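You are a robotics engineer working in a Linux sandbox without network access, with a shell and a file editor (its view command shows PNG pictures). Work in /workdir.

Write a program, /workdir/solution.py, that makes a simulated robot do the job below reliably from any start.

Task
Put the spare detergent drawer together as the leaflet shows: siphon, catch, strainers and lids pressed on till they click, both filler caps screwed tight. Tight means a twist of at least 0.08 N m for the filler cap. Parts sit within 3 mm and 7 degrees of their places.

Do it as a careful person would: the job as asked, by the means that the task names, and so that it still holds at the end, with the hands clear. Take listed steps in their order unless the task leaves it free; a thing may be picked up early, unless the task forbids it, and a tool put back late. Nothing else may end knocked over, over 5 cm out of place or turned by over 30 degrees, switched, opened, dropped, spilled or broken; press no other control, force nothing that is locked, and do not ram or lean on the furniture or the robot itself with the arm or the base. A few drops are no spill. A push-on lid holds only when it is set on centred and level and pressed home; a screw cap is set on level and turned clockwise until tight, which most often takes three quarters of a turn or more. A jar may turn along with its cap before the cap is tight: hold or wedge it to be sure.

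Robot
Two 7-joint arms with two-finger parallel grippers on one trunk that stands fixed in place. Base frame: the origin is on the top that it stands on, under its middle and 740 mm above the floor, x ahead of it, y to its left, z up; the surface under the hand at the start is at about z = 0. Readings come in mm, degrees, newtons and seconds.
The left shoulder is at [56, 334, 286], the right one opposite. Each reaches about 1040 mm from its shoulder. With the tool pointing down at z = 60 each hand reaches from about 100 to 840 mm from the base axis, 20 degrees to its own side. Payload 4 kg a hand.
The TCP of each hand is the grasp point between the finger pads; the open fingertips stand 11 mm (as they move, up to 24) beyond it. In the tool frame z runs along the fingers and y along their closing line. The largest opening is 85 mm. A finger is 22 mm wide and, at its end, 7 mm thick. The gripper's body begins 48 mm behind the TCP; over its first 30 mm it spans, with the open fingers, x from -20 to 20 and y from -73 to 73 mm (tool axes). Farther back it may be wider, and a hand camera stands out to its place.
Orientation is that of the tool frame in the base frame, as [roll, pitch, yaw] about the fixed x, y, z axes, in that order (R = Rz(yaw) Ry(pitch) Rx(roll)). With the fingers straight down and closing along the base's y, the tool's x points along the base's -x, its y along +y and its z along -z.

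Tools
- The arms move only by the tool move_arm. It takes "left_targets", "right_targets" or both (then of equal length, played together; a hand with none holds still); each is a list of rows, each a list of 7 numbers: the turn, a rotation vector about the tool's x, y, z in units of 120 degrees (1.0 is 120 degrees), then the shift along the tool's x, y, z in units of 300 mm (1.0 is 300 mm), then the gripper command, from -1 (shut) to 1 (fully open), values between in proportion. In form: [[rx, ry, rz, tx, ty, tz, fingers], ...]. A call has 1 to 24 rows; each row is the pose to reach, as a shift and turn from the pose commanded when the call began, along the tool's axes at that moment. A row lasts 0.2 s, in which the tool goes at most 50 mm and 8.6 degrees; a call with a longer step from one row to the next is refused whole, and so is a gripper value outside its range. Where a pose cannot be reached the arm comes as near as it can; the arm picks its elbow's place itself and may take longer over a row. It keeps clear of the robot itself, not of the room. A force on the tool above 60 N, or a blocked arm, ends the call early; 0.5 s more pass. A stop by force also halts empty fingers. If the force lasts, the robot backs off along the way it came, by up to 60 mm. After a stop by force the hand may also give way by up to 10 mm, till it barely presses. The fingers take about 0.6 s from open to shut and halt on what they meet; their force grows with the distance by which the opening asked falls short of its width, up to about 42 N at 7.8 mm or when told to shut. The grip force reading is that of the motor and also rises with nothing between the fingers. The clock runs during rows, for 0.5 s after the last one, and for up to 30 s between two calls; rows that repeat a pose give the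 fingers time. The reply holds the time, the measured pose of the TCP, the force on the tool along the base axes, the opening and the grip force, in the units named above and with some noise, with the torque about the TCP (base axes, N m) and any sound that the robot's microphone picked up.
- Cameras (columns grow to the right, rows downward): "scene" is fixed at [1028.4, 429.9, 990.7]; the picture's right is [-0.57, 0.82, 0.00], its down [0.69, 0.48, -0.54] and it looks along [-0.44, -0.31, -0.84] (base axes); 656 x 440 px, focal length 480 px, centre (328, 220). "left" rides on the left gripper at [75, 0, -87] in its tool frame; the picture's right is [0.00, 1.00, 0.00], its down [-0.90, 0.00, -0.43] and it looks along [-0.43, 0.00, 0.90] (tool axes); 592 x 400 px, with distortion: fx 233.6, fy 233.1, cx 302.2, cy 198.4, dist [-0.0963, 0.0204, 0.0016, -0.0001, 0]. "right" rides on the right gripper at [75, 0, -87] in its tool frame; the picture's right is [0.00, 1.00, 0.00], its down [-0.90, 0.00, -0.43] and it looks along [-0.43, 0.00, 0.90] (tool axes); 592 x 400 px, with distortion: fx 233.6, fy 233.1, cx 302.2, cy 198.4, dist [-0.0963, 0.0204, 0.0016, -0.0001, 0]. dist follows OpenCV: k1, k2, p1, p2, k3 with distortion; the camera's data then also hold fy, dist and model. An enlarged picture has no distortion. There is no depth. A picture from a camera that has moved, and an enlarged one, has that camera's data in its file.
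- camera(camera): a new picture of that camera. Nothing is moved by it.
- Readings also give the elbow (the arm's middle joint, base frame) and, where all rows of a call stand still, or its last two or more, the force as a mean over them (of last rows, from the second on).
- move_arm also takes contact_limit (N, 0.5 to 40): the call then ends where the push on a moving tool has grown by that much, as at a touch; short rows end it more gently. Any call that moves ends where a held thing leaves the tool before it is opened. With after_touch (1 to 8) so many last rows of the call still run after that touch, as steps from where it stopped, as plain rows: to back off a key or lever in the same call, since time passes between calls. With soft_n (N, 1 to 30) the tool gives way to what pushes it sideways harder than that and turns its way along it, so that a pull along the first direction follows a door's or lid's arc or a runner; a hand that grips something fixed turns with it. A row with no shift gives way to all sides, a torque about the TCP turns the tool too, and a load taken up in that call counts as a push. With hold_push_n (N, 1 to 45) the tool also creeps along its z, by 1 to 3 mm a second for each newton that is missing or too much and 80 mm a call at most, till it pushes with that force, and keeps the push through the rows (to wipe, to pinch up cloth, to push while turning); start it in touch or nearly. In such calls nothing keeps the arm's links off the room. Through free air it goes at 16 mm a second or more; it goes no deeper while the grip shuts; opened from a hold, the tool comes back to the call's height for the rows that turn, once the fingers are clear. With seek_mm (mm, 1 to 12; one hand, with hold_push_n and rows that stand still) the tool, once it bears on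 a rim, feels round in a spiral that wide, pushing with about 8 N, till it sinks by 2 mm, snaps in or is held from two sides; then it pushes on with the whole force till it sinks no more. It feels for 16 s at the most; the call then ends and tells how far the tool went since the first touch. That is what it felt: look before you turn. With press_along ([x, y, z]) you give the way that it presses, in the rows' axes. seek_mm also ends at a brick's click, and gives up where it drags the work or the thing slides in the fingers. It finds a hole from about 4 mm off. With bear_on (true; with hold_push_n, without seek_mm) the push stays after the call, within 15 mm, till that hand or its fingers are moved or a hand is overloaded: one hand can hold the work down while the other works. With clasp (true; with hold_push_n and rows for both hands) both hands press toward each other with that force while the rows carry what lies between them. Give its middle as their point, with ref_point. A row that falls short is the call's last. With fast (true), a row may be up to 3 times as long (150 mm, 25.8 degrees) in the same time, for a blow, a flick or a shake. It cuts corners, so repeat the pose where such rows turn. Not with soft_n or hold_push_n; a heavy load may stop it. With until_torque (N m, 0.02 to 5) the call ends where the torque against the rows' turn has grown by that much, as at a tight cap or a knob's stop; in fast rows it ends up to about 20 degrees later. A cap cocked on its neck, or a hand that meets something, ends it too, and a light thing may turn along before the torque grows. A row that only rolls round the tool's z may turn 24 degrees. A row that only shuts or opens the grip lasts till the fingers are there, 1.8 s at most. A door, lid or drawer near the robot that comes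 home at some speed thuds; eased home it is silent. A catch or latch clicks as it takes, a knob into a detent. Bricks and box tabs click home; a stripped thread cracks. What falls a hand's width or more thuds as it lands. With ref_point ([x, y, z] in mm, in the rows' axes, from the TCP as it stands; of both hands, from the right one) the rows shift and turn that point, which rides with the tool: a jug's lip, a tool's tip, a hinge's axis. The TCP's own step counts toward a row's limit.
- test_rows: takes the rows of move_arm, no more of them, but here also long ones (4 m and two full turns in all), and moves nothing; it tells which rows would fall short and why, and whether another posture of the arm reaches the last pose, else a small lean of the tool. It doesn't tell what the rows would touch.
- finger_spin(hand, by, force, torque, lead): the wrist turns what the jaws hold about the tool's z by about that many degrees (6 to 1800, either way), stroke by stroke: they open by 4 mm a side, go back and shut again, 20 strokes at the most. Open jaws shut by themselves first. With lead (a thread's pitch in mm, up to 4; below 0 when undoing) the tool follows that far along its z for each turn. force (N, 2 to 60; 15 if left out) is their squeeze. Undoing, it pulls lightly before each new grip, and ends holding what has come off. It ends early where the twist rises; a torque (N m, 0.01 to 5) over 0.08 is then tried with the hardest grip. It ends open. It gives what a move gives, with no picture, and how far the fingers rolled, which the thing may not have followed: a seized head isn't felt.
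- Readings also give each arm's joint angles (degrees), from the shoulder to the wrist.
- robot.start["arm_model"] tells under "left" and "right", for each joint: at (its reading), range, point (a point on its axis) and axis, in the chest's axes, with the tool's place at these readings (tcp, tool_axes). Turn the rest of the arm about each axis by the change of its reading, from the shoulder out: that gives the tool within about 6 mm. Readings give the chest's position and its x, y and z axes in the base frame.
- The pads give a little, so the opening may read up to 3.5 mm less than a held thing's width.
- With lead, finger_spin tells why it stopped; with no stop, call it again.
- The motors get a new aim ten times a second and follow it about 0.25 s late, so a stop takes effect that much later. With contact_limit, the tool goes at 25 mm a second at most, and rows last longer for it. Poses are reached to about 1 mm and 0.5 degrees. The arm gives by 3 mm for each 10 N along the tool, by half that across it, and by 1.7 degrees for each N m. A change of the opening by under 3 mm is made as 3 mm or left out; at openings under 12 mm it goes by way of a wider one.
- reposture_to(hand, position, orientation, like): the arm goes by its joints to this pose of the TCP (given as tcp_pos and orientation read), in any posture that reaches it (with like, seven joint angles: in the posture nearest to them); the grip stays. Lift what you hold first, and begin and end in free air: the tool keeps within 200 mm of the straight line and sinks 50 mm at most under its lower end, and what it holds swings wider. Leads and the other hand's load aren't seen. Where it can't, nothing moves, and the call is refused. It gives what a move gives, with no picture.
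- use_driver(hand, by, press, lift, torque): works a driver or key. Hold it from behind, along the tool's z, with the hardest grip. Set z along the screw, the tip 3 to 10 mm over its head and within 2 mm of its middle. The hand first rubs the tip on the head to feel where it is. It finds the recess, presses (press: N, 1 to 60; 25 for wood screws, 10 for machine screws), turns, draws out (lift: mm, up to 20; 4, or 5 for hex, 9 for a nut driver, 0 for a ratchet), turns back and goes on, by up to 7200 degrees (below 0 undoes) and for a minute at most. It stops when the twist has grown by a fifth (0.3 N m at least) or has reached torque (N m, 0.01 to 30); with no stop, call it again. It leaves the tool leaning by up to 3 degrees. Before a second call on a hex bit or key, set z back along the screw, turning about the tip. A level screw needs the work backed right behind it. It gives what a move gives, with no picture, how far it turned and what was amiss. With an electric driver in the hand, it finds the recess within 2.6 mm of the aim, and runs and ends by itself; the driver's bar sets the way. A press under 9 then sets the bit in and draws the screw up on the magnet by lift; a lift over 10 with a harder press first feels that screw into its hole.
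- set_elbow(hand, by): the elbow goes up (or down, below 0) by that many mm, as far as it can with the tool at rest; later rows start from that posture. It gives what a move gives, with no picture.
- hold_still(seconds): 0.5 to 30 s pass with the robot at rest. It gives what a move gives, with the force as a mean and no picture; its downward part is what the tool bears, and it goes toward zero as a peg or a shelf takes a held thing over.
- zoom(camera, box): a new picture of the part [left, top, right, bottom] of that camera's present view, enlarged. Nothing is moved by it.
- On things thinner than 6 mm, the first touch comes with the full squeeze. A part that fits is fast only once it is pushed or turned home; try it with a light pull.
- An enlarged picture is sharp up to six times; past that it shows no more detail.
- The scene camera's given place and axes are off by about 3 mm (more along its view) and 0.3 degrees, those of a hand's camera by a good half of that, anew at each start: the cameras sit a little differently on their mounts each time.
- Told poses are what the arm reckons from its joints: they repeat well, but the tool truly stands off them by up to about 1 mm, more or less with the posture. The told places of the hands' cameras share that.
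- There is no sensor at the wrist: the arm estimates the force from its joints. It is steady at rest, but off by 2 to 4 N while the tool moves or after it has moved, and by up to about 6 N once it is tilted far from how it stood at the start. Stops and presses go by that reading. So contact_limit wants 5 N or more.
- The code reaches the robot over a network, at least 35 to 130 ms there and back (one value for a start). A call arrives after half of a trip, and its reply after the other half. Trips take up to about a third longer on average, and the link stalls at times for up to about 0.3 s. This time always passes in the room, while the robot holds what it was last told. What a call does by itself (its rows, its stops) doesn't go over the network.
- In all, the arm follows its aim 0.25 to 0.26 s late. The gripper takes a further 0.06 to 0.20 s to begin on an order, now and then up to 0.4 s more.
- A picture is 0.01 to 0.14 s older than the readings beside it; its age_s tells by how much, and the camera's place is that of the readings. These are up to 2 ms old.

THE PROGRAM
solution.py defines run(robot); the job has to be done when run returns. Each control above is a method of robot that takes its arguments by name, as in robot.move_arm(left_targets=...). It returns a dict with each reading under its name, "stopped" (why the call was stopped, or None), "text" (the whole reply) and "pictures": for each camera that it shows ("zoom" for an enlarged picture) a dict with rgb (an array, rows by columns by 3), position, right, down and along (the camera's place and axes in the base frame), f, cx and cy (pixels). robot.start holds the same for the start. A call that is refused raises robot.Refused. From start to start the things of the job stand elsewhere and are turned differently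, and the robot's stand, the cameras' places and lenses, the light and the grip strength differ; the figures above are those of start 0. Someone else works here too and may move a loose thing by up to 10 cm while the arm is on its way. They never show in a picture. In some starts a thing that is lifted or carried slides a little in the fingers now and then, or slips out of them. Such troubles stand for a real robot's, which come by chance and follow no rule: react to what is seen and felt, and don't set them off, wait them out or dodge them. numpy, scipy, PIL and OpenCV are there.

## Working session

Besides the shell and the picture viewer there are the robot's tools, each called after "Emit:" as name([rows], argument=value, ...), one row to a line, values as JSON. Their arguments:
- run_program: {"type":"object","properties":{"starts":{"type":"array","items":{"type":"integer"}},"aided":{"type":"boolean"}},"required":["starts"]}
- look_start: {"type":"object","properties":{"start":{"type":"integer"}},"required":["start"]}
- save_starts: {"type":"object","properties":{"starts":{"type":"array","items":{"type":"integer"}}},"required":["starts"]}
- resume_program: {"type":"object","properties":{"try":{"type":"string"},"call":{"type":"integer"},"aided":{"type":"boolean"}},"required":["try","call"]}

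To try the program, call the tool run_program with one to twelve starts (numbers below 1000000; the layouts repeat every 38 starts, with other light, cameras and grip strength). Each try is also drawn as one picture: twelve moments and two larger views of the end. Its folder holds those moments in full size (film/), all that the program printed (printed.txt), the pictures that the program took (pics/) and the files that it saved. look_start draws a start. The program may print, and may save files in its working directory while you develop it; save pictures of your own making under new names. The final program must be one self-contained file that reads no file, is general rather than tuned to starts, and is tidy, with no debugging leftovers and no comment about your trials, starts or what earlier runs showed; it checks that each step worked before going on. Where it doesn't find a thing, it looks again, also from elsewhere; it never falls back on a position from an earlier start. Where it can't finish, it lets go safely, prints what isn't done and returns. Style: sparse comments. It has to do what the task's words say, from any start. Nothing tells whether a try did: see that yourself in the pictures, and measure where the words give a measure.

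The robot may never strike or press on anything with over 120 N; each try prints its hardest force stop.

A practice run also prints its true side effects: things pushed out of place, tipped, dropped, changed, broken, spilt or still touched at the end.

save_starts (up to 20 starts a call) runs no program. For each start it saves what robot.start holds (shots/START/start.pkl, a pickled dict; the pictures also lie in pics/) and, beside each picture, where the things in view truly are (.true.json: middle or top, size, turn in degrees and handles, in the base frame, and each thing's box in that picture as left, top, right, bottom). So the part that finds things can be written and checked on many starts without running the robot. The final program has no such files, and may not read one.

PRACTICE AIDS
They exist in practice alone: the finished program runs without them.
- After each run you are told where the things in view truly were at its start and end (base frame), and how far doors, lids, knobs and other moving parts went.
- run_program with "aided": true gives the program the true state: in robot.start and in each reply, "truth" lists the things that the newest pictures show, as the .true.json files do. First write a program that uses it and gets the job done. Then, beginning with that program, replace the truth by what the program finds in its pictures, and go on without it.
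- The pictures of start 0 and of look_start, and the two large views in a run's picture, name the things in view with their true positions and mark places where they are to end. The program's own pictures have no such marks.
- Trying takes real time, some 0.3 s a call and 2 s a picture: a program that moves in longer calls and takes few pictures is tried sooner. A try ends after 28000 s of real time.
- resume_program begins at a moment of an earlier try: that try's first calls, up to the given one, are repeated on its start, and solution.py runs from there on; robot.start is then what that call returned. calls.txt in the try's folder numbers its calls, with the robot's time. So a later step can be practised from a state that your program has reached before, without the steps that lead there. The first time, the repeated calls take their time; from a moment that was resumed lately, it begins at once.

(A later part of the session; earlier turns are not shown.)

View /tmp/m.png

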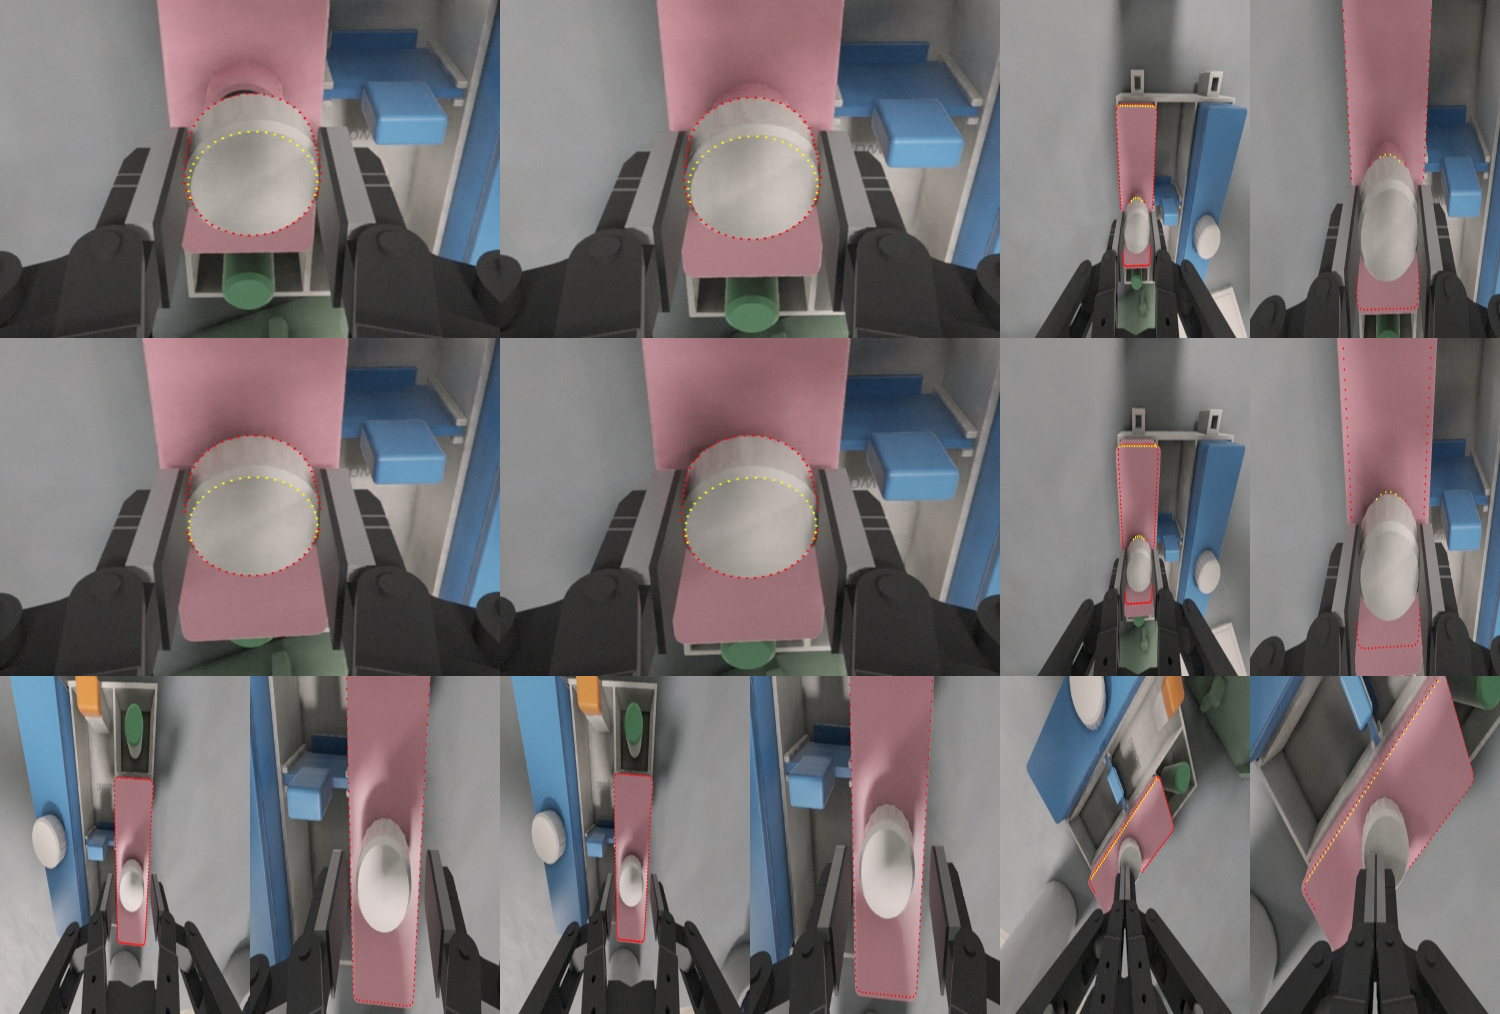

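```bash
cd /workdir; export OPENBLAS_NUM_THREADS=1; for r in runs/05[256]_* runs/04[34]_*; do [ -f $r/log.txt ] && grep -B1 " screw " $r/log.txt | grep cont=8 | sed 's/.*off \[//; s/\].*//' | awk '{print $3}'; done | sort -n | uniq -c | awk '{printf "%s×%s ",$2,$1}'; echo; for r in runs/05[256]_* runs/04[34]_*; do [ -f $r/log.txt ] && grep -A1 " is_tight " $r/log.txt | grep hold=15 | sed 's/.*off \[//; s/\].*//' | awk '{printf "%.0f\n", $3}'; done | sort -n | uniq -c | awk '{printf "%s×%s ",$2,$1}'; echo; for r in runs/05[256]_*; do grep -c "snap" $r/log.txt; done | sort | uniq -c; grep -oh "'heard': '[^']*'" runs/0[345]*/log.txt | sort | uniq -c; grep -B6 -A4 "'pop'" runs/028_start85/log.txt | cut -c1-130; sed -n '/^def fit(/,/^def /p' src/c_vision.py; sed -n '/^def fingertip/,/^def /p' src/*.py; cat dev/spy.py
```

```text
0.7×1 4.3×1 4.4×2 4.5×2 4.8×2 4.9×1 5.×5 5.1×3 5.2×5 5.3×4 5.4×6 5.5×12 5.6×4 5.7×7 5.8×7 5.9×7 6.×9 6.1×9 6.2×5 6.3×8 6.4×5 6.5×5 6.7×1 
92×6 93×4 94×8 95×45 96×87 97×36 98×21 99×6 100×1 101×2 102×2 110×4 111×1 
     32 6
      1 'heard': 'pop'
    606 'heard': 'snap'
    235 'heard': 'thud'
      7 'heard': 'thud, thud'
 211.1   #180 cont=8 off [-0.2 -0.3  1.1] F [-0.8  1.1  6.5] M [-0.02, 0.02, -0.16] o 18.0
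 211.1 #180 press left
 213.4   #181 hold=15 off [-0.5 -0.3  0.9] F [-1.8  3.8 15.1] M [-0.01, 0.08, -0.15] o 18.0
 215.6   #182 hold=25 off [-0.7 -0.3  0.7] F [-1.8  5.8 24.6] M [0.07, 0.05, -0.13] o 18.0
 217.8   #183 move_arm  {'heard': 'snap'}
 217.8   #183 hold=35 off [-2.7 -0.2 -0.4] F [-2.2  8.6 36. ] M [-0.21, 0.54, -0.36] o 18.0
 219.5   #184 move_arm  {'heard': 'pop'}
 219.5   #184 hold=1 off [-0.6  0.2  1.1] F [ 0.1 -0.8  1.2] M [-0.03, 0.22, -0.16] o 18.0
 222.4   fit52 check_drawer s=0.66 n=1450 d=[2.1 -1.9 -0.6] r=[-0.  0. -0.4]
 222.4   fit53 insert release catch s=0.97 n=68 d=[-0.3 0.2 1.4] r=[-0.1 -0.2 0.5]
 222.4 #189 take siphon cap cost 23 right
def fit(shape, start, views, prior, tint=None, others=(), wobble=0.0):
    """Move a shape from its start pose, within the prior, until its edges lie on those of the views.

    Each view may stand off its reckoned place by about wobble mm.
    """
    about = apply(start, shape.middle)
    size = prior.shape[1]
    lever = np.r_[1, 1, 1, [0.8 * shape.reach] * 3]
    reach = 2.5 * np.sqrt(((prior * lever[:, None]) ** 2).sum(1)).max() + 2 * wobble
    x = np.zeros(size + (3 * len(views) if wobble else 0))
    random = np.random.default_rng(1)
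    fine = 0
    for _ in range(8):
        edges = Edges(shape, twisted(start, prior @ x[:size], about), views, reach, tint, others)
        if edges.count < 8:
            return Fit(start)
        gain = edges.gain @ prior
        floor = np.maximum(1.3 * edges.pixel, 0.3)
        if reach > 4 * np.median(floor) + 2 * wobble:
            mean, cloud = np.zeros(size), random.normal(size=(150 * size, size))
            cloud *= min(1.3, 0.5 * reach / (np.abs(gain).sum(1).mean() / 2 + 1e-6))
            for shrink in (4, 6, 9):
                tries = np.vstack([np.zeros(size), mean, mean + cloud])
                worth = edges.support(tries @ gain.T, np.maximum(floor + wobble, reach / shrink))
                worth -= 0.002 * ((tries + x[:size]) ** 2).sum(1)
                elite = tries[np.argsort(-worth)[:4 * size]]
                mean = elite[0]
                cloud = random.normal(size=(100 * size, len(elite))) @ (elite - elite.mean(0)) / np.sqrt(len(elite))
        else:
            mean = np.zeros(size)
        if wobble:
            mine = edges.view[:, None] == np.arange(len(views))
            gain = np.c_[gain, (mine[:, :, None] * edges.out[:, None] * wobble).reshape(edges.count, -1)]
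        step = np.r_[mean, x[size:]]
        base = np.r_[x[:size], np.zeros(len(x) - size)]
        noise = np.maximum(0.6 * edges.pixel, 0.1)
        for shrink in (4, 5, 6, 8, 10, 12):
            miss, worth = edges.matches(gain @ step, np.maximum(floor, reach / shrink))
            weight = worth * edges.weight * 16 * np.sqrt(len(views)) / noise ** 2
            information = (gain.T * weight) @ gain + np.eye(len(x))
            step += np.linalg.solve(information, gain.T @ (weight * miss) - base - step)
        x = base + step
        least = 4 * np.median(floor) + 2 * wobble
        fine += reach <= least
        if fine == 2:
            break
        reach = max(reach / 2.5, 0.99 * least)
    score = edges.matches(gain @ step, 1.5 * floor)[1] @ edges.weight
    return Fit(twisted(start, prior @ x[:size], about), score, edges.length.sum() / (8 * shape.reach))
def fingertip(opening):
    """How far the fingertips stand beyond the TCP."""
    return np.sqrt(57.5 ** 2 - (opening / 2 - 5.7) ** 2) - 33


def pad_spans(opening, play=0.0):
import time,pickle,os,traceback,sys,base64
np.set_printoptions(precision=1,suppress=True,linewidth=200)
_LOG=open('log.txt','w'); _N=[0]; _T=[0.]; _TRUTH={}; _CALLS=[0]; _VERB=[0]
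def log(*a): print(f'{_T[0]:6.1f}',*a,file=_LOG,flush=True)
def _draw(view,items,others=()):
    im=(255*(np.clip(view.rgb,0,255)/255)**.7).astype(np.uint8)[:,:,::-1].copy()
    for shape,T in items:
        at,al,out,ln,rim=shape.edges_from(apply(inverse(T),view.eye)); at=apply(T,at)
        if not len(at): continue
        s=view.sees(at,others); px=view.project(at[s])
        for (u,v),r in zip(px,rim[s]): cv2.circle(im,(int(u*16),int(v*16)),12,(0,0,255) if r else (0,255,255),-1,cv2.LINE_AA,4)
    return im
_fit=fit
def fit(shape,start,views,prior,tint=None,others=(),*a,**k):
    F=_fit(shape,start,views,prior,tint,others,*a,**k)
    fr=sys._getframe(1); th=fr.f_locals.get('thing'); up=fr.f_back if fr.f_code.co_name=='measure' else fr
    while up.f_code.co_name.startswith('<'): up=up.f_back
    who=up.f_code.co_name
    if who in _QUIET: return F
    _N[0]+=1; d=apply(F.T,shape.middle)-apply(start,shape.middle)
    log(f'   fit{_N[0]} {who} {th.name[:14] if th else ""} s={F.score:.2f} n={F.seen:.2f} d={d} r={Rotation.from_matrix(F.T[:3,:3]@start[:3,:3].T).as_rotvec(degrees=True)}'.replace('  ',' ').replace('[ ','['))
    cv2.imwrite(f'fit{_N[0]:03d}.jpg',np.hstack([_draw(v,[(shape,F.T)],others)[:399] for v in views[:2]]))
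    return F
_QUIET=("identify","calibrate","locate","reconsider","remeasure")
_ident=Sight.identify
def identify(self,thing,views,start,*a,**k):
    F=_ident(self,thing,views,start,*a,**k)
    if sys._getframe(1).f_code.co_name=='take':
        _N[0]+=1; log(f'   fit{_N[0]} low s={F.score:.2f} w={F.worth:.2f} d={apply(F.T,thing.shape.middle)-thing.middle}'); cv2.imwrite(f'fit{_N[0]:03d}.jpg',_draw(views[0],[(thing.shape,F.T)]))
    return F
Sight.identify=identify
_scan=Sight.scan
def scan(self,hand,whole,things,*a):
    old={t:(t.T,t.trust,t.middle) for t in things if t.known}; _scan(self,hand,whole,things,*a)
    log('   scan',hand.name,*[t.name[:11]+(':LOST' if not t.known else f':{t.trust:.2f}' if t not in old else f':{t.trust-old[t][1]:+.2f} d={t.middle-old[t][2]} a={angle_between(old[t][0]@t.kind.symmetries,t.T).min():.0f}') for t in things if t.known or t in old])
Sight.scan=scan
_KEYS={'stopped','text','time','chest position','chest axes','stops so far','pictures','truth'}
class Spy:
    def __init__(self,robot): self._r=robot; self.start=robot.start; self.Refused=robot.Refused
    def __getattr__(self,name):
        f=getattr(self._r,name)
        def g(**k):
            try: r=f(**k)
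            except self.Refused as e: log('  REFUSED',name,str(e)[:200]); raise
            _CALLS[0]+=1; _T[0]=r.get('time',_T[0])
            extra={a:b for a,b in r.items() if a not in _KEYS and not a.startswith(('left','right','stopped'))}
            if name not in('zoom','camera') and (r['stopped'] and 'by as much as was asked' not in r['stopped'] or extra): log(f'  #{_CALLS[0]}',name,str(r['stopped'] or '')[:110].replace('the force on the tool changed by as much as was asked','TOUCH').split('; the comm')[0],extra or '')
            for t in r.get('truth',[]): _TRUTH.setdefault(t['name'],{})[0]=t
            return r
        return g
_init=Job.__init__
def _ji(self,robot): _init(self,Spy(robot))
Job.__init__=_ji
_call=Hand.call
def call(self,tool,aim=None,**k):
    r=_call(self,tool,aim,**k)
    opt={a:b for a,b in k.items() if a in('contact_limit','hold_push_n','seek_mm','until_torque','by','torque','soft_n')}
    if opt and (self.load or 'hold_push_n' in opt):
        log(f'  #{_CALLS[0]}',*[f'{a[:4]}={b}' for a,b in opt.items()],'off',self.load.offset if self.load else self.T[:3,3],'F',self.force,'M',r[self.name+'_moment'],'o',self.opening)
    return r
Hand.call=call
def _all(job): return [job.leaflet]+job.things+list(job.hands)
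def dump(job):
    A=_all(job)
    def enc(v):
        return ('@',A.index(v)) if isinstance(v,(Thing,Hand)) else ('B',v.poses,v.half,np.array(v.margin)) if isinstance(v,Boxes) else [enc(x) for x in v] if isinstance(v,list) else v
    skip=('glimpses','seat','entry','play','kind','shape','robot','arm','lens','hands','things','parts','room','fixtures','mast')
    st=[{k:enc(v) for k,v in vars(o).items() if k not in skip} for o in A+[job.room,job]]
    s={k:v for k,v in job.robot.start.items() if k not in('pictures','truth')}
    s['pictures']={c:{k:(v.shape if k=='rgb' else v) for k,v in p.items()} for c,p in job.robot.start['pictures'].items()}
    pickle.dump((st,s,_CALLS[0]),open(f'state{_CALLS[0]:04d}.pkl','wb'))
def restore(robot,blob):
    st,s,_CALLS[0]=pickle.loads(base64.b64decode(blob))
    for p in s['pictures'].values(): p['rgb']=np.zeros(p['rgb'],np.uint8)
    robot.start=s; job=Job(robot); A=_all(job)
    def dec(v):
        if isinstance(v,tuple) and len(v) and isinstance(v[0],str): return A[v[1]] if v[0]=='@' else Boxes(*v[1:]) if v[0]=='B' else v
        return [dec(x) for x in v] if isinstance(v,list) else v
    for o,d in zip(A+[job.room,job],st): vars(o).update({k:dec(v) for k,v in d.items() if k not in('seat','entry','play')})
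    return job
def _wrap(name,save):
    f=getattr(Job,name)
    def g(self,*a,**k):
        if save: dump(self)
        log(f'#{_CALLS[0]}',name,*[x.name for x in a if hasattr(x,'name')],*[f'cost {x.cost:.0f} {x.take.hand.name}' for x in a if isinstance(x,Leg)]); return f(self,*a,**k)
    setattr(Job,name,g)
for _n in('is_tight','take','pour','get_out','put_aside','work_free','hand_over','set_down','insert','make_way','slide_drawer','withdraw','press','press_on_top','screw','search','recover','survey','inspect'):
    if hasattr(Job,_n): _wrap(_n,_n not in('make_way','is_tight','press','press_on_top','screw'))
_ti=Trouble.__init__
def _tr(self,*a): log('  TROUBLE',*a); Exception.__init__(self,*a)
Trouble.__init__=_tr
```

```bash
cd /workdir; export OPENBLAS_NUM_THREADS=1; sed -n 312,329p src/b_parts.py; grep -n "^PLAY\|^LEAST\|^AWK" src/*.py; python3 - <<'E'
import glob,re,collections,numpy as np
exec(open('/workdir/dev/lib.py').read())
E={p.name:p.entry for p in the_things()[3]}
H=collections.defaultdict(collections.Counter)
for f in glob.glob('runs/05[256]_*/log.txt')+glob.glob('runs/04[34]_*/log.txt'):
    cur=None
    for l in open(f):
        m=re.search(r'#\d+ (insert|take|set_down|hand_over|pour) (.*?)( cost.*)?$',l)
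        if m: cur=m[2] if m[1]=='insert' else None
        m=re.search(r'cont=6 off \[(.*?)\]',l)
        if m and cur in E:
            z=float(m[1].split()[2])
            if z<60: H[cur.split(' of ')[0].replace('detergent ','').replace('softener ','')][round((E[cur]-z)*2)/2]+=1
for k,c in H.items(): print(k,' '.join(f'{a}:{b}' for a,b in sorted(c.items())))
E
```

```text
def the_things():
    """The leaflet, the tray, the wooden block and the parts in the leaflet's order."""
    tray, strainer, cap = Thing('tray', tray_kind()), tube_kind(18, 48, white, (8, 34)), cap_kind()
    sides = (('detergent', 192, blue, (-56.25, 0, 3.8)), ('softener', 140, pink, (56.25, -26.25, 3.8)))
    tanks = [Thing(f'{name} tank', tank_kind(length, tint), tray, seat, 41.2, (0.7, 0.7))
             for name, length, tint, seat in sides]
    lids = [Thing(f'{name} lid', lid_kind(length, tint), tank, (0, 0, 53.5), 6.5, (1.2, 0.5), 'click')
            for (name, length, tint, _), tank in zip(sides, tanks)]
    return Thing('leaflet', leaflet_kind()), tray, Thing('block', block_kind()), [
        Thing('powder flap', flap_kind(), tray, (0, -10, 3.8), 41.2, (0.5, 0.6)),
        Thing('release catch', catch_kind(), tray, (0, 89, 45), 16, (0.9, 0.8), 'click'),
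        Thing('siphon cap', tube_kind(22, 60, green), tray, (56.25, 72.25, 6.2), 31.8, (1.2, 1.2), 'click'),
        *tanks,
        *(Thing(f'strainer of the {tank.name}', strainer, tank, (0, 0, 4.4), 12.1, (1.0, 1.0), 'click')
          for tank in tanks),
        *lids,
        *(Thing(f'filler cap of the {lid.name}', cap, lid, (0, 0, 12.6), 9.9, (0.9, 0.9), 'screw') for lid in lids),
        Thing('drawer front', front_kind(), tray, (0, -117.4, 1), 20.7, (1.0, 0.8))]
src/a_geometry.py:21:PLAY, LEAST_PLAY = 4.0, 1.6  # mm by which each finger opens off a part, as a rule and in a narrow place
src/b_parts.py:134:AWKWARD = 7.0  # the cost of a grasp that is only for getting a part out of a tight spot
powder flap -2.5:1 -2.0:11 -1.5:8 -0.5:1 0.0:5 0.5:5 1.0:6 1.5:6 2.0:1 3.5:9 4.0:29 4.5:17
release catch -1.5:1 -0.5:2 0.0:4 0.5:3 1.0:9 1.5:6 3.0:1 3.5:9 4.0:30 4.5:14 5.0:2
siphon cap -3.0:1 -2.5:2 3.0:1 3.5:9 4.0:34 4.5:10 5.0:2
tank 0.0:1 3.0:4 3.5:35 4.0:50 4.5:19 5.0:3
strainer -3.5:1 -3.0:2 -2.0:4 -1.5:4 -1.0:7 -0.5:5 0.0:2 1.0:1 3.0:1 3.5:23 4.0:56 4.5:27 5.0:3
lid -3.0:1 -2.0:1 -1.5:5 -1.0:6 -0.5:8 0.0:14 0.5:4 1.0:1 1.5:1 2.0:37 2.5:16 3.0:4 3.5:51 4.0:50 4.5:7
filler cap -1.5:2 -1.0:1 0.0:5 0.5:1 1.0:2 2.0:1 2.5:12 3.0:6 3.5:38 4.0:44 4.5:23 5.0:4
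drawer front -3.0:2 -2.0:2 -1.5:1 -1.0:3 -0.5:1 3.0:2 3.5:9 4.0:31 4.5:13 5.0:1
```

```bash
cd /workdir; export OPENBLAS_NUM_THREADS=1; python3 - <<'E'
exec(open('/workdir/dev/sub.py').read())
J='src/i_job.py'
sub(J,"            if part.offset[2] < part.entry - 3:","            if part.offset[2] < part.entry - (2 if part.joint == 'screw' else 3):")
between(J,"    def is_tight(self, hand):","    def insert(self, part, give):",'''    def has_popped(self):
        """Whether a joint has been heard to pop open and not to click again."""
        return sum(hand.clicks for hand in self.hands) < sum(part.fast and part.joint == 'click' for part in self.parts)

    def is_tight(self, hand, cap):
        """Grip the cap, pin the drawer to the table through it and feel whether the cap resists turning."""
        hand.grip(0)
        if abs(hand.opening - hand.held_width) > 3:
            hand.grip(hand.held_width + 2 * PLAY)
            cap.forget()
            raise Trouble(f'the {cap.name} has come off its neck')
        hand.push(15, 5)
        start = hand.moment[2]
        for _ in range(6):
            hand.push(15, 3, 2)
            if hand.moment[2] - start > 0.35:
                break
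        tight = hand.moment[2] - start > 0.35
        hand.push(1, 4)
        hand.grip(hand.held_width + 2 * PLAY)
        return tight

    def centre_on(self, hand, cap):
        """Set the open fingers upright round the cap, their tips just above the lid."""
        hand.grip(hand.held_width + 2 * PLAY)
        self.check_drawer(hand, cap)
        upright = aligned(hand.T[:3, 2], -Z) @ hand.T[:3, :3]
        hand.feel(pose(upright, cap.home[:3, 3] + (fingertip(hand.held_width) + 2.5) * Z), 4, contact_limit=8)

    def screw(self, hand, cap):
        self.let_go(hand, cap.parent)
        self.centre_on(hand, cap)
        for _ in range(7):
            reply = hand.call('finger_spin', hand=hand.name, by=180, torque=0.06, lead=3)
            self.centre_on(hand, cap)
            if reply['stopped'] and self.is_tight(hand, cap):
                return
        raise Trouble(f'the {cap.name} does not get tight')

''')
sub(J,"""        self.rise(hand, 130)
        self.check_drawer(hand, part)
        if part.joint == 'loose':""","""        self.rise(hand, 130)
        if part.joint != 'loose' and self.has_popped():
            self.press_on_top(hand, part, hand.clicks)
            self.rise(hand, 130)
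        self.check_drawer(hand, part)
        if part.joint == 'loose':""",
"""    undone = [part.name for part in job.parts if not part.fast]
""","""    undone = [part.name for part in job.parts if not part.fast] + ['a joint that popped open'] * job.has_popped()
""")
E
./ex 056_start509 60 330 70 150; cat dev/e9.py; cat dev/e20.py
```

```text
 64.7 fit5 low s=0.51 w=0.51 d=[ 0.1 0.1 -0.1]
 69.8 #83 insert powder flap
 72.8 #84 reposture_to stopped (left hand): the held thing left the tool 
 72.8 TROUBLE the powder flap has slipped from the left hand
 79.2 scan left powder flap:0.22
   (1 empty scans)
 96.8 scan left powder flap:0.48
 96.8 #114 take powder flap cost 4 right
 113.5 scan right powder flap:+0.40 d=[ 0. 4. -2.2] a=8
 125.2 fit8 low s=0.54 w=0.34 d=[ 0.7 1.7 -0.6]
 129.9 TROUBLE the fingers closed to 0 mm on the powder flap
 129.9 #136 take powder flap cost 4 right
 137.4 TROUBLE the right hand has no free way
 137.4 #138 take powder flap cost 6 left
 141.1 TROUBLE the left hand has no free way
 147.5 scan right powder flap:0.37
 159.6 scan left powder flap:0.30
   (14 empty scans)
 239.3 TROUBLE not found: powder flap
 239.3 #215 get_out powder flap tray
 239.3 #215 pour tray cost 19 left
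 239.3 #215 take tray cost 19 left
 253.0 fit9 low s=0.62 w=0.28 d=[ 1.8 -0.7 -0.1]
 258.1 #226 pour tray cost 14 left
 264.8 #228 reposture_to {'heard': 'thud'}
 289.5 TROUBLE the right hand has no free way
 290.9 TROUBLE the right hand has no free way
 292.2 TROUBLE the right hand has no free way
 295.9 scan right powder flap:0.66
 295.9 #250 set_down tray cost 14 left
 322.4 #258 take powder flap cost 22 left

def _guard(name):
    f=getattr(Job,name)
    def g(self,*a):
        try: return f(self,*a)
        except Trouble: raise
        except Exception: log(traceback.format_exc()[-1200:]); print('CRASH'); raise
    setattr(Job,name,g)
for _n in('survey','assemble','withdraw'): _guard(_n)
_run=run
def run(robot):
    _run(robot); log('cpu',time.process_time())
# normal run with the truth logged (aided); ends after the part LAST
_sg=Spy.__getattr__; _ALL={}
def sg(self,name):
    f=_sg(self,name)
    def g(**k):
        r=f(**k)
        if r.get('truth') and name=='zoom': _ALL[_CALLS[0]]=r['truth']
        return r
    return g
Spy.__getattr__=sg
def truth_near(p,at):
    key=p.name.split(' of ')[0].replace(' lid',' tank lid')
    for n in sorted(_ALL)[::-1][:30]:
        c=[t for t in _ALL[n] if t['name']==key and np.linalg.norm(np.array(t['centre'])-at)<(400 if ' of ' not in p.name else 120)]
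        if c: return min(c,key=lambda t:np.linalg.norm(np.array(t['centre'])-at))
_take=Job.take
def take(self,p,leg):
    if p.tumbled:
        t=truth_near(p,p.middle); log('  LIES',p.name[:12],p.middle,'tilt %.0f'%np.degrees(np.arccos(np.clip(p.T[2,2],-1,1))),'TRUE',t and (t['centre'],t['tilt'],t['foot_top_z']))
    return _take(self,p,leg)
Job.take=take

LAST=None; _MAXT=1e9
_rec=Job.recover
def recover(self,p):
    if _T[0]>_MAXT: raise KeyError('time')
    return _rec(self,p)
Job.recover=recover
```

```bash
cd /workdir; cat > dev/e23.py <<'E'
# the softener lid is left unpressed, as if it popped while its cap was screwed on
_press=Job.press
def press(self,hand,clicks):
    if hand.load and hand.load.name=='softener lid': hand.clicks+=1; return True
    return _press(self,hand,clicks)
Job.press=press
_screw=Job.screw
def screw(self,hand,cap):
    if 'softener' in cap.name and not getattr(self,'once',0): self.once=1; hand.clicks-=1
    return _screw(self,hand,cap)
Job.screw=screw
E
python3 dev/build.py dev/spy.py dev/e9.py dev/e23.py
```

```text
(no output)
```

Emit:
run_program(starts=[3,12,20], aided=true)

```text
start 3: the program ran to its end; ended at 869 s after 671 calls; force stops 0; side effects: none; picture: runs/057_start3/film.png
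truly, at the start (base frame, mm): detergent drawer tray middle [299.0, 71.0, 23.0], turned -91.0 degrees; powder flap middle [273.0, 439.0, 32.0], turned -28.0 degrees; drawer front middle [443.0, -126.0, 37.0], turned -91.0 degrees; detergent tank middle [325.0, 245.0, 30.0], turned -114.0 degrees; softener tank middle [356.0, -163.0, 30.0], turned 17.0 degrees; siphon cap middle [224.0, -89.0, 11.0], turned -156.0 degrees; release catch middle [493.0, 320.0, 9.0], turned -21.0 degrees; strainer middle [288.0, 365.0, 9.0], turned -110.0 degrees; detergent tank lid middle [128.0, 144.0, 11.0], turned 167.0 degrees; filler cap middle [485.0, 220.0, 8.0], turned -94.0 degrees; softener tank lid middle [382.0, -373.0, 11.0], turned 166.0 degrees; filler cap middle [231.0, -216.0, 8.0], turned -36.0 degrees; leaflet middle [650.0, 45.0, 133.0], turned -90.0 degrees; catch block middle [428.0, 380.0, 9.0], turned -90.0 degrees; dish brush middle [648.0, 580.0, 20.0], turned -82.0 degrees
truly, at the end (base frame, mm): detergent drawer tray middle [308.0, 74.0, 23.0], turned -94.0 degrees; powder flap middle [306.0, 74.0, 36.0], turned -94.0 degrees; drawer front middle [193.0, 83.0, 38.0], turned -94.0 degrees; detergent tank middle [320.0, 129.0, 34.0], turned -95.0 degrees; softener tank middle [285.0, 19.0, 34.0], turned 85.0 degrees; siphon cap middle [383.0, 12.0, 36.0], turned 25.0 degrees; release catch middle [405.0, 66.0, 45.0], turned -94.0 degrees; strainer middle [320.0, 129.0, 32.0], turned 175.0 degrees; detergent tank lid middle [320.0, 129.0, 69.0], turned 85.0 degrees; filler cap middle [320.0, 129.0, 78.0], turned 43.0 degrees; softener tank lid middle [286.0, 20.0, 69.0], turned -95.0 degrees; filler cap middle [286.0, 20.0, 78.0], turned -176.0 degrees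; catch block middle [428.0, 380.0, 9.0], turned -90.0 degrees; dish brush middle [648.0, 580.0, 20.0], turned -82.0 degrees; leaflet middle [650.0, 45.0, 133.0], turned -90.0 degrees
Not done: a joint that popped open.

start 12: the program ran to its end; ended at 1407 s after 983 calls; force stops 0; side effects: none; picture: runs/057_start12/film.png
truly, at the start (base frame, mm): detergent drawer tray middle [331.0, 112.0, 23.0], turned -93.0 degrees; powder flap middle [341.0, 340.0, 32.0], turned 63.0 degrees; drawer front middle [418.0, -116.0, 37.0], turned -79.0 degrees; detergent tank middle [275.0, 250.0, 30.0], turned -87.0 degrees; softener tank middle [172.0, -56.0, 30.0], turned 89.0 degrees; siphon cap middle [278.0, -266.0, 11.0], turned 150.0 degrees; release catch middle [249.0, 447.0, 9.0], turned -109.0 degrees; strainer middle [98.0, 152.0, 9.0], turned 152.0 degrees; detergent tank lid middle [427.0, 523.0, 11.0], turned 100.0 degrees; filler cap middle [220.0, 541.0, 8.0], turned 30.0 degrees; strainer middle [325.0, -71.0, 9.0], turned 84.0 degrees; softener tank lid middle [271.0, -188.0, 11.0], turned 92.0 degrees; filler cap middle [119.0, -210.0, 8.0], turned -44.0 degrees; catch block middle [428.0, 430.0, 9.0], turned -90.0 degrees; leaflet middle [623.0, 126.0, 133.0], turned -76.0 degrees; dish brush middle [648.0, 630.0, 20.0], turned -82.0 degrees
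truly, at the end (base frame, mm): detergent drawer tray middle [344.0, 103.0, 23.0], turned -107.0 degrees; powder flap middle [341.0, 104.0, 36.0], turned 73.0 degrees; drawer front middle [233.0, 137.0, 38.0], turned -107.0 degrees; detergent tank middle [368.0, 155.0, 34.0], turned -107.0 degrees; softener tank middle [310.0, 54.0, 34.0], turned 73.0 degrees; siphon cap middle [404.0, 26.0, 36.0], turned -18.0 degrees; release catch middle [436.0, 75.0, 45.0], turned 74.0 degrees; detergent tank lid middle [368.0, 155.0, 69.0], turned 73.0 degrees; filler cap middle [368.0, 155.0, 78.0], turned 42.0 degrees; strainer middle [310.0, 54.0, 32.0], turned -151.0 degrees; softener tank lid middle [310.0, 53.0, 69.0], turned 73.0 degrees; filler cap middle [310.0, 53.0, 78.0], turned 139.0 degrees; leaflet middle [623.0, 126.0, 133.0], turned -76.0 degrees; catch block middle [428.0, 430.0, 9.0], turned -90.0 degrees
Not done: a joint that popped open.

start 20: the program ran to its end; ended at 1018 s after 778 calls; force stops 0; side effects: none; picture: runs/057_start20/film.png
truly, at the start (base frame, mm): detergent drawer tray middle [375.0, 23.0, 23.0], turned -88.0 degrees; powder flap middle [475.0, 204.0, 32.0], turned -118.0 degrees; drawer front middle [428.0, -191.0, 37.0], turned -89.0 degrees; detergent tank middle [127.0, 12.0, 30.0], turned 27.0 degrees; softener tank middle [177.0, -219.0, 30.0], turned 7.0 degrees; siphon cap middle [290.0, -106.0, 11.0], turned 26.0 degrees; release catch middle [514.0, 304.0, 9.0], turned 74.0 degrees; strainer middle [216.0, 283.0, 9.0], turned 6.0 degrees; detergent tank lid middle [299.0, 188.0, 11.0], turned -105.0 degrees; filler cap middle [329.0, 413.0, 8.0], turned -171.0 degrees; strainer middle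 [418.0, -333.0, 9.0], turned 32.0 degrees; softener tank lid middle [297.0, -256.0, 11.0], turned 171.0 degrees; filler cap middle [381.0, -433.0, 8.0], turned 52.0 degrees; catch block middle [428.0, 330.0, 9.0], turned -90.0 degrees; dish brush middle [648.0, 530.0, 20.0], turned -82.0 degrees; leaflet middle [651.0, -3.0, 133.0], turned -96.0 degrees
truly, at the end (base frame, mm): detergent drawer tray middle [386.0, 8.0, 23.0], turned -101.0 degrees; powder flap middle [384.0, 9.0, 36.0], turned -101.0 degrees; drawer front middle [272.0, 30.0, 38.0], turned -101.0 degrees; detergent tank middle [403.0, 63.0, 34.0], turned 79.0 degrees; softener tank middle [357.0, -44.0, 34.0], turned -101.0 degrees; siphon cap middle [454.0, -62.0, 36.0], turned 170.0 degrees; release catch middle [481.0, -10.0, 45.0], turned 79.0 degrees; detergent tank lid middle [403.0, 63.0, 69.0], turned -101.0 degrees; filler cap middle [403.0, 63.0, 78.0], turned -109.0 degrees; softener tank lid middle [357.0, -43.0, 69.0], turned -101.0 degrees; filler cap middle [357.0, -43.0, 78.0], turned -49.0 degrees; leaflet middle [651.0, -3.0, 133.0], turned -96.0 degrees; catch block middle [428.0, 330.0, 9.0], turned -90.0 degrees; dish brush middle [648.0, 530.0, 20.0], turned -82.0 degrees
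Not done: a joint that popped open.
```

```bash
cd /workdir; ./trb 057 | cut -c1-130; for r in runs/057_*; do echo $r; grep -c snap $r/log.txt; done; grep -A75 "insert softener lid" runs/057_start3/log.txt | grep -v " fit[0-9]" | sed 's/  */ /g; s/ of the [a-z]* [a-z]*//g' | cut -c1-130 | head -14;  grep -A60 "screw .* filler cap of the softener" runs/057_start3/log.txt | grep -v " fit[0-9]" | sed 's/  */ /g; s/ of the [a-z]* [a-z]*//g' | cut -c1-130 | head -34
```

```text
== 057_start12 1407.0 cpu 284.561
 125.0 release catch has slipped from the right hand
 237.3 left hand has no free way
 494.9 detergent tank has slipped from the right hand
1108.6 filler cap softener lid has slipped from the left hand
== 057_start20 1018.4 cpu 132.108
 275.1 detergent tank does not go into its place
 332.1 detergent tank does not go into its place
 340.5 left hand has no free way
== 057_start3  868.6 cpu 91.6793
 803.0 drawer front sticks on its way in
 819.7 drawer front sticks on its way in
runs/057_start12
5
runs/057_start20
5
runs/057_start3
5
 454.8 #415 insert softener lid
 460.9 #421 cont=18 off [ 0.7 -0.1 14.9] F [-1.6 0.4 0.1] M [-0.25, -0.33, -0.16] o 24.1
 462.5 #425 cont=18 off [ 0.1 -0.1 9.6] F [-1.4 0.3 -0.1] M [-0.36, -0.19, 0.01] o 24.1
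 464.2 #426 cont=6 off [-0.2 0.2 2.2] F [-1. 0.7 0.2] M [-0.14, -0.12, 0.02] o 24.1
 465.0 #427 cont=8 off [-0.6 0.4 1.9] F [-1.7 -0.3 6.3] M [-0.25, -0.04, 0.09] o 24.1
 467.4 #431 take filler cap cost 5 right
 467.4 #431 make_way left
 475.4 scan right filler cap :+0.54 d=[-1.4 -0.5 0.1] a=0
 485.1 #444 insert filler cap
 491.4 #450 cont=18 off [-0.3 0.3 18.3] F [0.1 0.2 1.2] M [-0.02, 0.03, 0.06] o 33.5
 493.0 #454 cont=18 off [-0.3 -0.2 12.7] F [-0.3 0.2 1.3] M [-0.07, -0.09, -0.04] o 33.5
 494.7 #455 cont=6 off [ 0.2 -0.1 5.7] F [-0.5 0.5 2. ] M [-0.47, -0.09, -0.02] o 33.5
 495.9 #456 cont=8 off [ 0.2 -0. 5.7] F [-0.5 0.4 2.2] M [-0.47, -0.06, -0.01] o 33.5
 495.9 #456 screw right filler cap
 614.4 #516 screw left filler cap
 637.1 #522 finger_spin {'fingers rolled': 180.0, 'strokes': 3}
 667.1 #527 finger_spin the twist at the wrist rose to the torque asked for {'fingers rolled': 163.0, 'strokes': 4}
 669.5 #531 is_tight left filler cap
 671.9 #533 hold=15 off [286.3 18.5 94.5] F [-0.8 1.1 16.5] M [0.04, 0.49, 0.03] o 33.1
 673.1 #534 hold=15 off [286.4 18.5 94.5] F [-1.5 1.2 15.2] M [0.07, 0.11, 0.22] o 33.1
 674.2 #535 hold=15 off [286.4 18.5 94.5] F [-1.7 1. 14.9] M [0.02, 0.2, 0.2] o 33.1
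 675.4 #536 hold=15 off [286.5 18.4 94.4] F [-2.1 1.8 16.1] M [-0.09, 0.34, 0.21] o 33.1
 676.5 #537 hold=15 off [286.6 18.4 94.4] F [-0.7 1.6 16.9] M [-0.02, 0.4, 0.19] o 33.1
 677.6 #538 hold=15 off [286.6 18.3 94.4] F [ 1.7 2.9 14.8] M [-0.26, 0.54, 0.16] o 33.1
 678.8 #539 hold=15 off [286.6 18.3 94.4] F [ 1.2 1.2 15.5] M [-0.03, 0.41, -0.01] o 33.1
 680.1 #540 hold=1 off [285.3 19.8 95.7] F [-1. 0. 2.4] M [0.15, 0.15, 0.12] o 33.1
 699.3 #542 finger_spin the twist at the wrist rose to the torque asked for {'fingers rolled': 150.0, 'strokes': 3}
 702.2 #546 is_tight left filler cap
 704.7 #548 hold=15 off [285.2 19.2 95.5] F [-2.4 1.7 14.2] M [-0.05, 0.21, 0.02] o 33.1
 705.9 #549 hold=15 off [285.3 19. 95.2] F [-2.4 2.2 14. ] M [0.11, 0.02, 0.28] o 33.1
 707.0 #550 hold=15 off [285.3 19.2 95. ] F [-2.2 0.1 14.1] M [-0.03, 0.14, 0.34] o 33.1
 708.1 #551 hold=15 off [285.8 19.1 94.1] F [-2.4 1. 15.7] M [-0.06, 0.26, 0.17] o 33.1
 709.3 #552 hold=15 off [285.9 19.1 94.1] F [-0.8 1.8 14.3] M [-0.24, 0.56, 0.28] o 33.1
 710.4 #553 hold=15 off [285.9 18.9 94.1] F [-0.2 1.4 14.9] M [-0.09, 0.34, 0.2] o 33.1
 711.5 #554 hold=15 off [286. 18.9 94.1] F [-1.8 -0.2 14.4] M [0.11, 0.45, 0.22] o 33.1
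 712.9 #555 hold=1 off [285.6 19.7 94.2] F [ 0.3 -1.1 0.3] M [-0.1, 0.25, 0.11] o 33.1
 732.1 #557 finger_spin the twist at the wrist rose to the torque asked for {'fingers rolled': 2.0, 'strokes': 2}
 734.7 #561 is_tight left filler cap
 737.6 #563 hold=15 off [286.2 19.8 95.7] F [-1.5 3.2 16.1] M [-0.13, 0.21, 0.1] o 33.5
 738.8 #564 hold=15 off [286.2 19.2 95.9] F [-1.8 3.1 14.7] M [-0.08, 0.33, 0.21] o 33.5
 739.9 #565 hold=15 off [286.2 18.7 95.7] F [-1.8 1.7 17.3] M [-0.02, 0.22, 0.51] o 33.1
 741.2 #566 hold=1 off [285.7 19.6 95.8] F [-0.1 -2. 1.1] M [-0.08, -0.12, 0.31] o 33.1
 743.1 #568 press_on_top left filler cap
 748.5 #571 press left
 750.5 #572 hold=12 off [286.7 20. 109.3] F [-0.3 0.9 10.7] M [0.09, 0.16, 0.33] o 0.0
 752.4 #573 hold=20 off [286.8 19.7 109.2] F [-1. 2.7 20.3] M [0.15, 0.2, 0.35] o 0.0
 754.4 #574 hold=28 off [287. 19.7 109.1] F [-2.5 2. 29.7] M [0.3, 0.24, 0.4] o 0.0
 756.3 #575 hold=36 off [286.9 19.8 109. ] F [-1.3 0.8 35.7] M [0.31, 0.23, 0.41] o 0.0
```

```bash
cd /workdir; for s in 12 20; do echo == $s; awk '/insert filler cap of the softener/{f=1} f' runs/057_start$s/log.txt | grep -v " fit[0-9]" | tac | awk '/insert filler cap/{exit} {print}' | tac | sed 's/  */ /g; s/ of the [a-z]* [a-z]*//g; s/the twist at the wrist rose to the torque asked for/TW/' | cut -c1-110 | awk '/take drawer front/{exit} {print}'; done; ls runs/057_start3 | grep -v "^fit\|^state"; tail -3 runs/057_start3/calls.txt
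```

```text
== 12
1198.4 #857 cont=18 off [ 0.3 -0. 17.8] F [-0.8 -0.3 1.8] M [0.07, -0.13, 0.1] o 34.0
1200.0 #861 cont=18 off [-0.4 -0.1 12.4] F [-0.1 -0.5 0. ] M [-0.08, 0.12, 0.23] o 34.0
1201.8 #862 cont=6 off [-0.5 0.2 7.2] F [ 0.7 -2.4 2.5] M [0.31, 0.12, 0.06] o 34.0
1202.9 #863 cont=8 off [-0.8 0.2 7. ] F [ 1.6 -0.8 2.4] M [0.09, 0.21, 0.22] o 34.0
1202.9 #863 screw right filler cap
1222.7 #869 finger_spin TW {'fingers rolled': 103.0, 'strokes': 3}
1225.1 #873 is_tight right filler cap
1227.8 #875 hold=15 off [312.7 57.1 94.6] F [-2.3 -4.1 14. ] M [0.18, 0.08, 0.02] o 34.0
1229.0 #876 hold=15 off [312.7 57.2 94.6] F [-1.6 -4.4 15.2] M [0.34, 0.27, 0.14] o 34.0
1230.2 #877 hold=15 off [312.7 57.2 94.5] F [ 1. -4.3 15. ] M [0.05, 0.32, 0.08] o 34.0
1231.3 #878 hold=15 off [312.7 57.4 94.5] F [ 1. -2.6 15.7] M [-0.13, 0.37, 0.04] o 34.0
1232.5 #879 hold=15 off [312.7 57.4 94.5] F [ 0.9 -2.7 16. ] M [-0.1, 0.53, 0.01] o 34.0
1233.6 #880 hold=15 off [312.8 57.5 94.5] F [-0.7 -2.3 15. ] M [-0.17, 0.19, 0.15] o 34.0
1234.8 #881 hold=15 off [312.8 57.5 94.4] F [-0.3 -3.5 14.9] M [-0.1, 0.19, 0.05] o 34.0
1236.1 #882 hold=1 off [311.6 55.8 94.4] F [-1.2 -0.2 -0.3] M [-0.01, -0.07, 0.05] o 34.0
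1246.4 #884 finger_spin {'fingers rolled': 180.0, 'strokes': 2}
1268.0 #889 finger_spin {'fingers rolled': 180.0, 'strokes': 3}
1284.4 #894 finger_spin TW {'fingers rolled': 42.0, 'strokes': 2}
1286.8 #898 is_tight right filler cap
1289.7 #900 hold=15 off [311.8 56.8 95.8] F [-2.3 -3.1 15. ] M [0.11, 0.08, -0.01] o 34.0
1290.9 #901 hold=15 off [311.7 57.1 95.8] F [-1.5 -3.5 15. ] M [0.09, -0.09, 0.17] o 34.0
1292.0 #902 hold=15 off [311.9 57.3 95.6] F [-1.4 -2.2 13.9] M [-0.27, -0.05, 0.22] o 34.0
1293.2 #903 hold=15 off [311.6 57.5 94.4] F [ 0.2 -2.7 14.9] M [-0.18, 0.23, 0.32] o 34.0
1294.3 #904 hold=15 off [311.7 57.5 94.3] F [-0.7 -2.2 15.5] M [-0.05, 0.17, 0.18] o 34.0
1295.5 #905 hold=15 off [311.7 57.5 94.3] F [-2.1 -1.7 13.7] M [0.03, -0.02, 0.18] o 34.0
1296.7 #906 hold=15 off [311.8 57.6 94.3] F [-0.9 -2.5 15.8] M [0.23, 0.12, 0.01] o 34.0
1298.0 #907 hold=1 off [310.9 56.7 94.4] F [ 0.6 -2.5 3. ] M [0.39, -0.01, 0.0] o 34.0
1311.0 #909 finger_spin TW {'fingers rolled': 1.0, 'strokes': 2}
1314.0 #913 is_tight right filler cap
1316.7 #915 hold=15 off [311. 56.4 95.7] F [-2.5 -4.8 15.8] M [0.22, 0.16, 0.29] o 34.0
1317.8 #916 hold=15 off [311.6 57.1 95.6] F [-1.6 -3.2 14.9] M [-0.04, 0.06, 0.47] o 34.0
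1319.0 #917 hold=15 off [311.6 57.3 95.5] F [-1.2 -3.4 14.2] M [0.17, 0.0, 0.63] o 34.0
1320.2 #918 hold=15 off [311.6 57.4 95.1] F [-1.8 -3.5 13.9] M [0.19, 0.07, 0.41] o 34.0
1321.3 #919 hold=15 off [311.6 57.4 95. ] F [-1.5 -3.2 14.6] M [0.17, 0.06, 0.15] o 33.7
1322.5 #920 hold=15 off [311.7 57.5 94.8] F [-0.5 -3.2 15.6] M [0.09, 0.12, 0.24] o 33.7
1323.6 #921 hold=15 off [311.7 57.2 94.6] F [-1. -0.4 13.2] M [0.05, -0.05, 0.44] o 33.3
1325.0 #922 hold=1 off [311.1 56.3 95. ] F [-0.1 1.7 0.9] M [0.27, -0.15, 0.19] o 33.3
1337.7 #924 finger_spin TW {'fingers rolled': 1.0, 'strokes': 2}
1340.7 #928 is_tight right filler cap
1343.2 #930 hold=15 off [310.6 56.8 95.7] F [-2.5 -1.8 14.3] M [-0.26, 0.02, -0.12] o 33.7
1344.4 #931 hold=15 off [311.2 57.5 95.8] F [ 0.3 -3.4 14. ] M [0.07, 0.04, 0.44] o 33.7
1345.7 #932 hold=1 off [310.7 56.2 95.7] F [-0.3 0. 0.1] M [0.3, -0.12, 0.1] o 33.7
1348.0 #934 press_on_top right filler cap
1353.4 #937 press right
1355.4 #938 hold=12 off [311.2 58.1 109.6] F [ 0.7 -1. 10.9] M [0.17, 0.04, 0.21] o 0.0
1357.3 #939 hold=20 off [310.9 57.7 109.5] F [ 0.8 2.8 19.6] M [0.12, -0.15, 0.19] o 0.0
1359.3 #940 hold=28 off [310.6 57.1 109.4] F [ 1.5 4.4 27.6] M [-0.12, -0.3, 0.19] o 0.0
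1361.2 #941 hold=36 off [310.2 56.8 109.4] F [ 2.9 4.3 34.5] M [-0.17, -0.35, 0.2] o 0.0
1363.2 #942 hold=45 off [310.1 56.9 109.3] F [ 2.1 2.5 45. ] M [-0.18, -0.34, 0.23] o 0.0
1366.9 #944 hold=8 off [310.2 57.2 109.8] F [1.4 1.5 8.2] M [0.11, -0.16, 0.19] o 0.0
== 20
 837.7 #677 make_way left
 845.6 #684 cont=18 off [-0.3 0.4 18.1] F [1.6 0.3 0.2] M [-0.04, 0.38, 0.17] o 34.0
 847.3 #688 cont=18 off [-0.4 0.3 12.4] F [ 0.9 -0.1 1.5] M [0.04, 0.31, 0.17] o 34.0
 849.1 #689 cont=6 off [0.2 0.6 6.9] F [ 1.1 -1.7 3.5] M [-0.08, 0.18, 0.11] o 34.0
 850.2 #690 cont=8 off [0.2 0.4 6.7] F [-0.9 -0.5 3.1] M [0.03, 0.12, 0.09] o 34.0
 850.2 #690 screw right filler cap
 873.2 #696 finger_spin {'fingers rolled': 180.0, 'strokes': 4}
 894.2 #701 finger_spin {'fingers rolled': 180.0, 'strokes': 2}
 923.4 #706 finger_spin TW {'fingers rolled': 144.0, 'strokes': 3}
 926.0 #710 is_tight right filler cap
 929.2 #712 hold=15 off [357.1 -42.5 95.8] F [-3.5 -3.1 15.5] M [0.1, 0.06, -0.04] o 34.0
 930.4 #713 hold=15 off [357.1 -42.7 95.8] F [-1.5 -1.1 15. ] M [-0.04, 0.19, 0.14] o 34.0
 931.6 #714 hold=15 off [357.1 -42.7 95.7] F [-0.8 -0.3 15.7] M [-0.1, 0.27, 0.08] o 34.0
 932.7 #715 hold=15 off [357.3 -42.7 95.7] F [-0.7 -1.1 14.5] M [-0.03, 0.19, 0.13] o 34.0
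 933.9 #716 hold=15 off [357.4 -42.5 95.7] F [-1.8 -1.2 15.7] M [-0.07, 0.08, 0.08] o 34.0
 935.1 #717 hold=15 off [357.4 -42.6 95.7] F [-1.5 -0.4 14.7] M [-0.03, 0.17, 0.04] o 34.0
 936.2 #718 hold=15 off [357.6 -42.4 95.7] F [-1.5 -0.5 14.5] M [-0.02, 0.19, 0.15] o 34.0
 937.6 #719 hold=1 off [356.7 -43.5 96.2] F [0.9 0.7 0. ] M [0.07, 0.2, 0.01] o 34.0
 950.4 #721 finger_spin TW {'fingers rolled': 1.0, 'strokes': 2}
 953.8 #725 is_tight right filler cap
 957.0 #727 hold=15 off [357.5 -43.4 95.8] F [-1.4 -2.4 15.3] M [-0.03, 0.35, -0.05] o 33.6
 958.2 #728 hold=15 off [357.6 -43.5 95.7] F [-0.9 -1.9 14.6] M [-0.03, 0.26, 0.15] o 33.6
 959.3 #729 hold=15 off [357.8 -43.4 95.7] F [-1.1 -2. 15.7] M [-0.07, 0.26, 0.62] o 33.6
 960.7 #730 hold=1 off [356.9 -44. 96.3] F [ 1.7 -0.2 0.8] M [0.08, 0.25, 0.22] o 33.6
 962.6 #732 press_on_top right filler cap
 968.0 #735 press right
 969.9 #736 hold=12 off [357.2 -42.5 110.5] F [-1. -0.9 11.6] M [-0.05, 0.13, 0.07] o 0.0
 971.9 #737 hold=20 off [357.8 -42.5 109. ] F [-0.9 -0.9 20.1] M [-0.2, 0.19, 0.02] o 0.0
 973.9 #738 hold=28 off [357.7 -42.5 108.9] F [-0.2 -1. 29.8] M [-0.22, 0.16, 0.07] o 0.0
 975.8 #739 hold=36 off [357.7 -42.5 108.9] F [-0.2 -1.1 35.9] M [-0.29, 0.15, 0.07] o 0.0
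 977.8 #740 hold=45 off [357.6 -42.4 108.7] F [-0.4 -1.6 45.8] M [-0.32, 0.13, 0.08] o 0.0
 981.3 #742 hold=8 off [357.6 -42.3 109.2] F [1.3 1. 7. ] M [-0.08, 0.13, 0.06] o 0.0
calls.txt
film
film.png
log.txt
pics
printed.txt
solution.py
669 866.9 s zoom
670 867.6 s zoom
671 868.6 s move_arm
```

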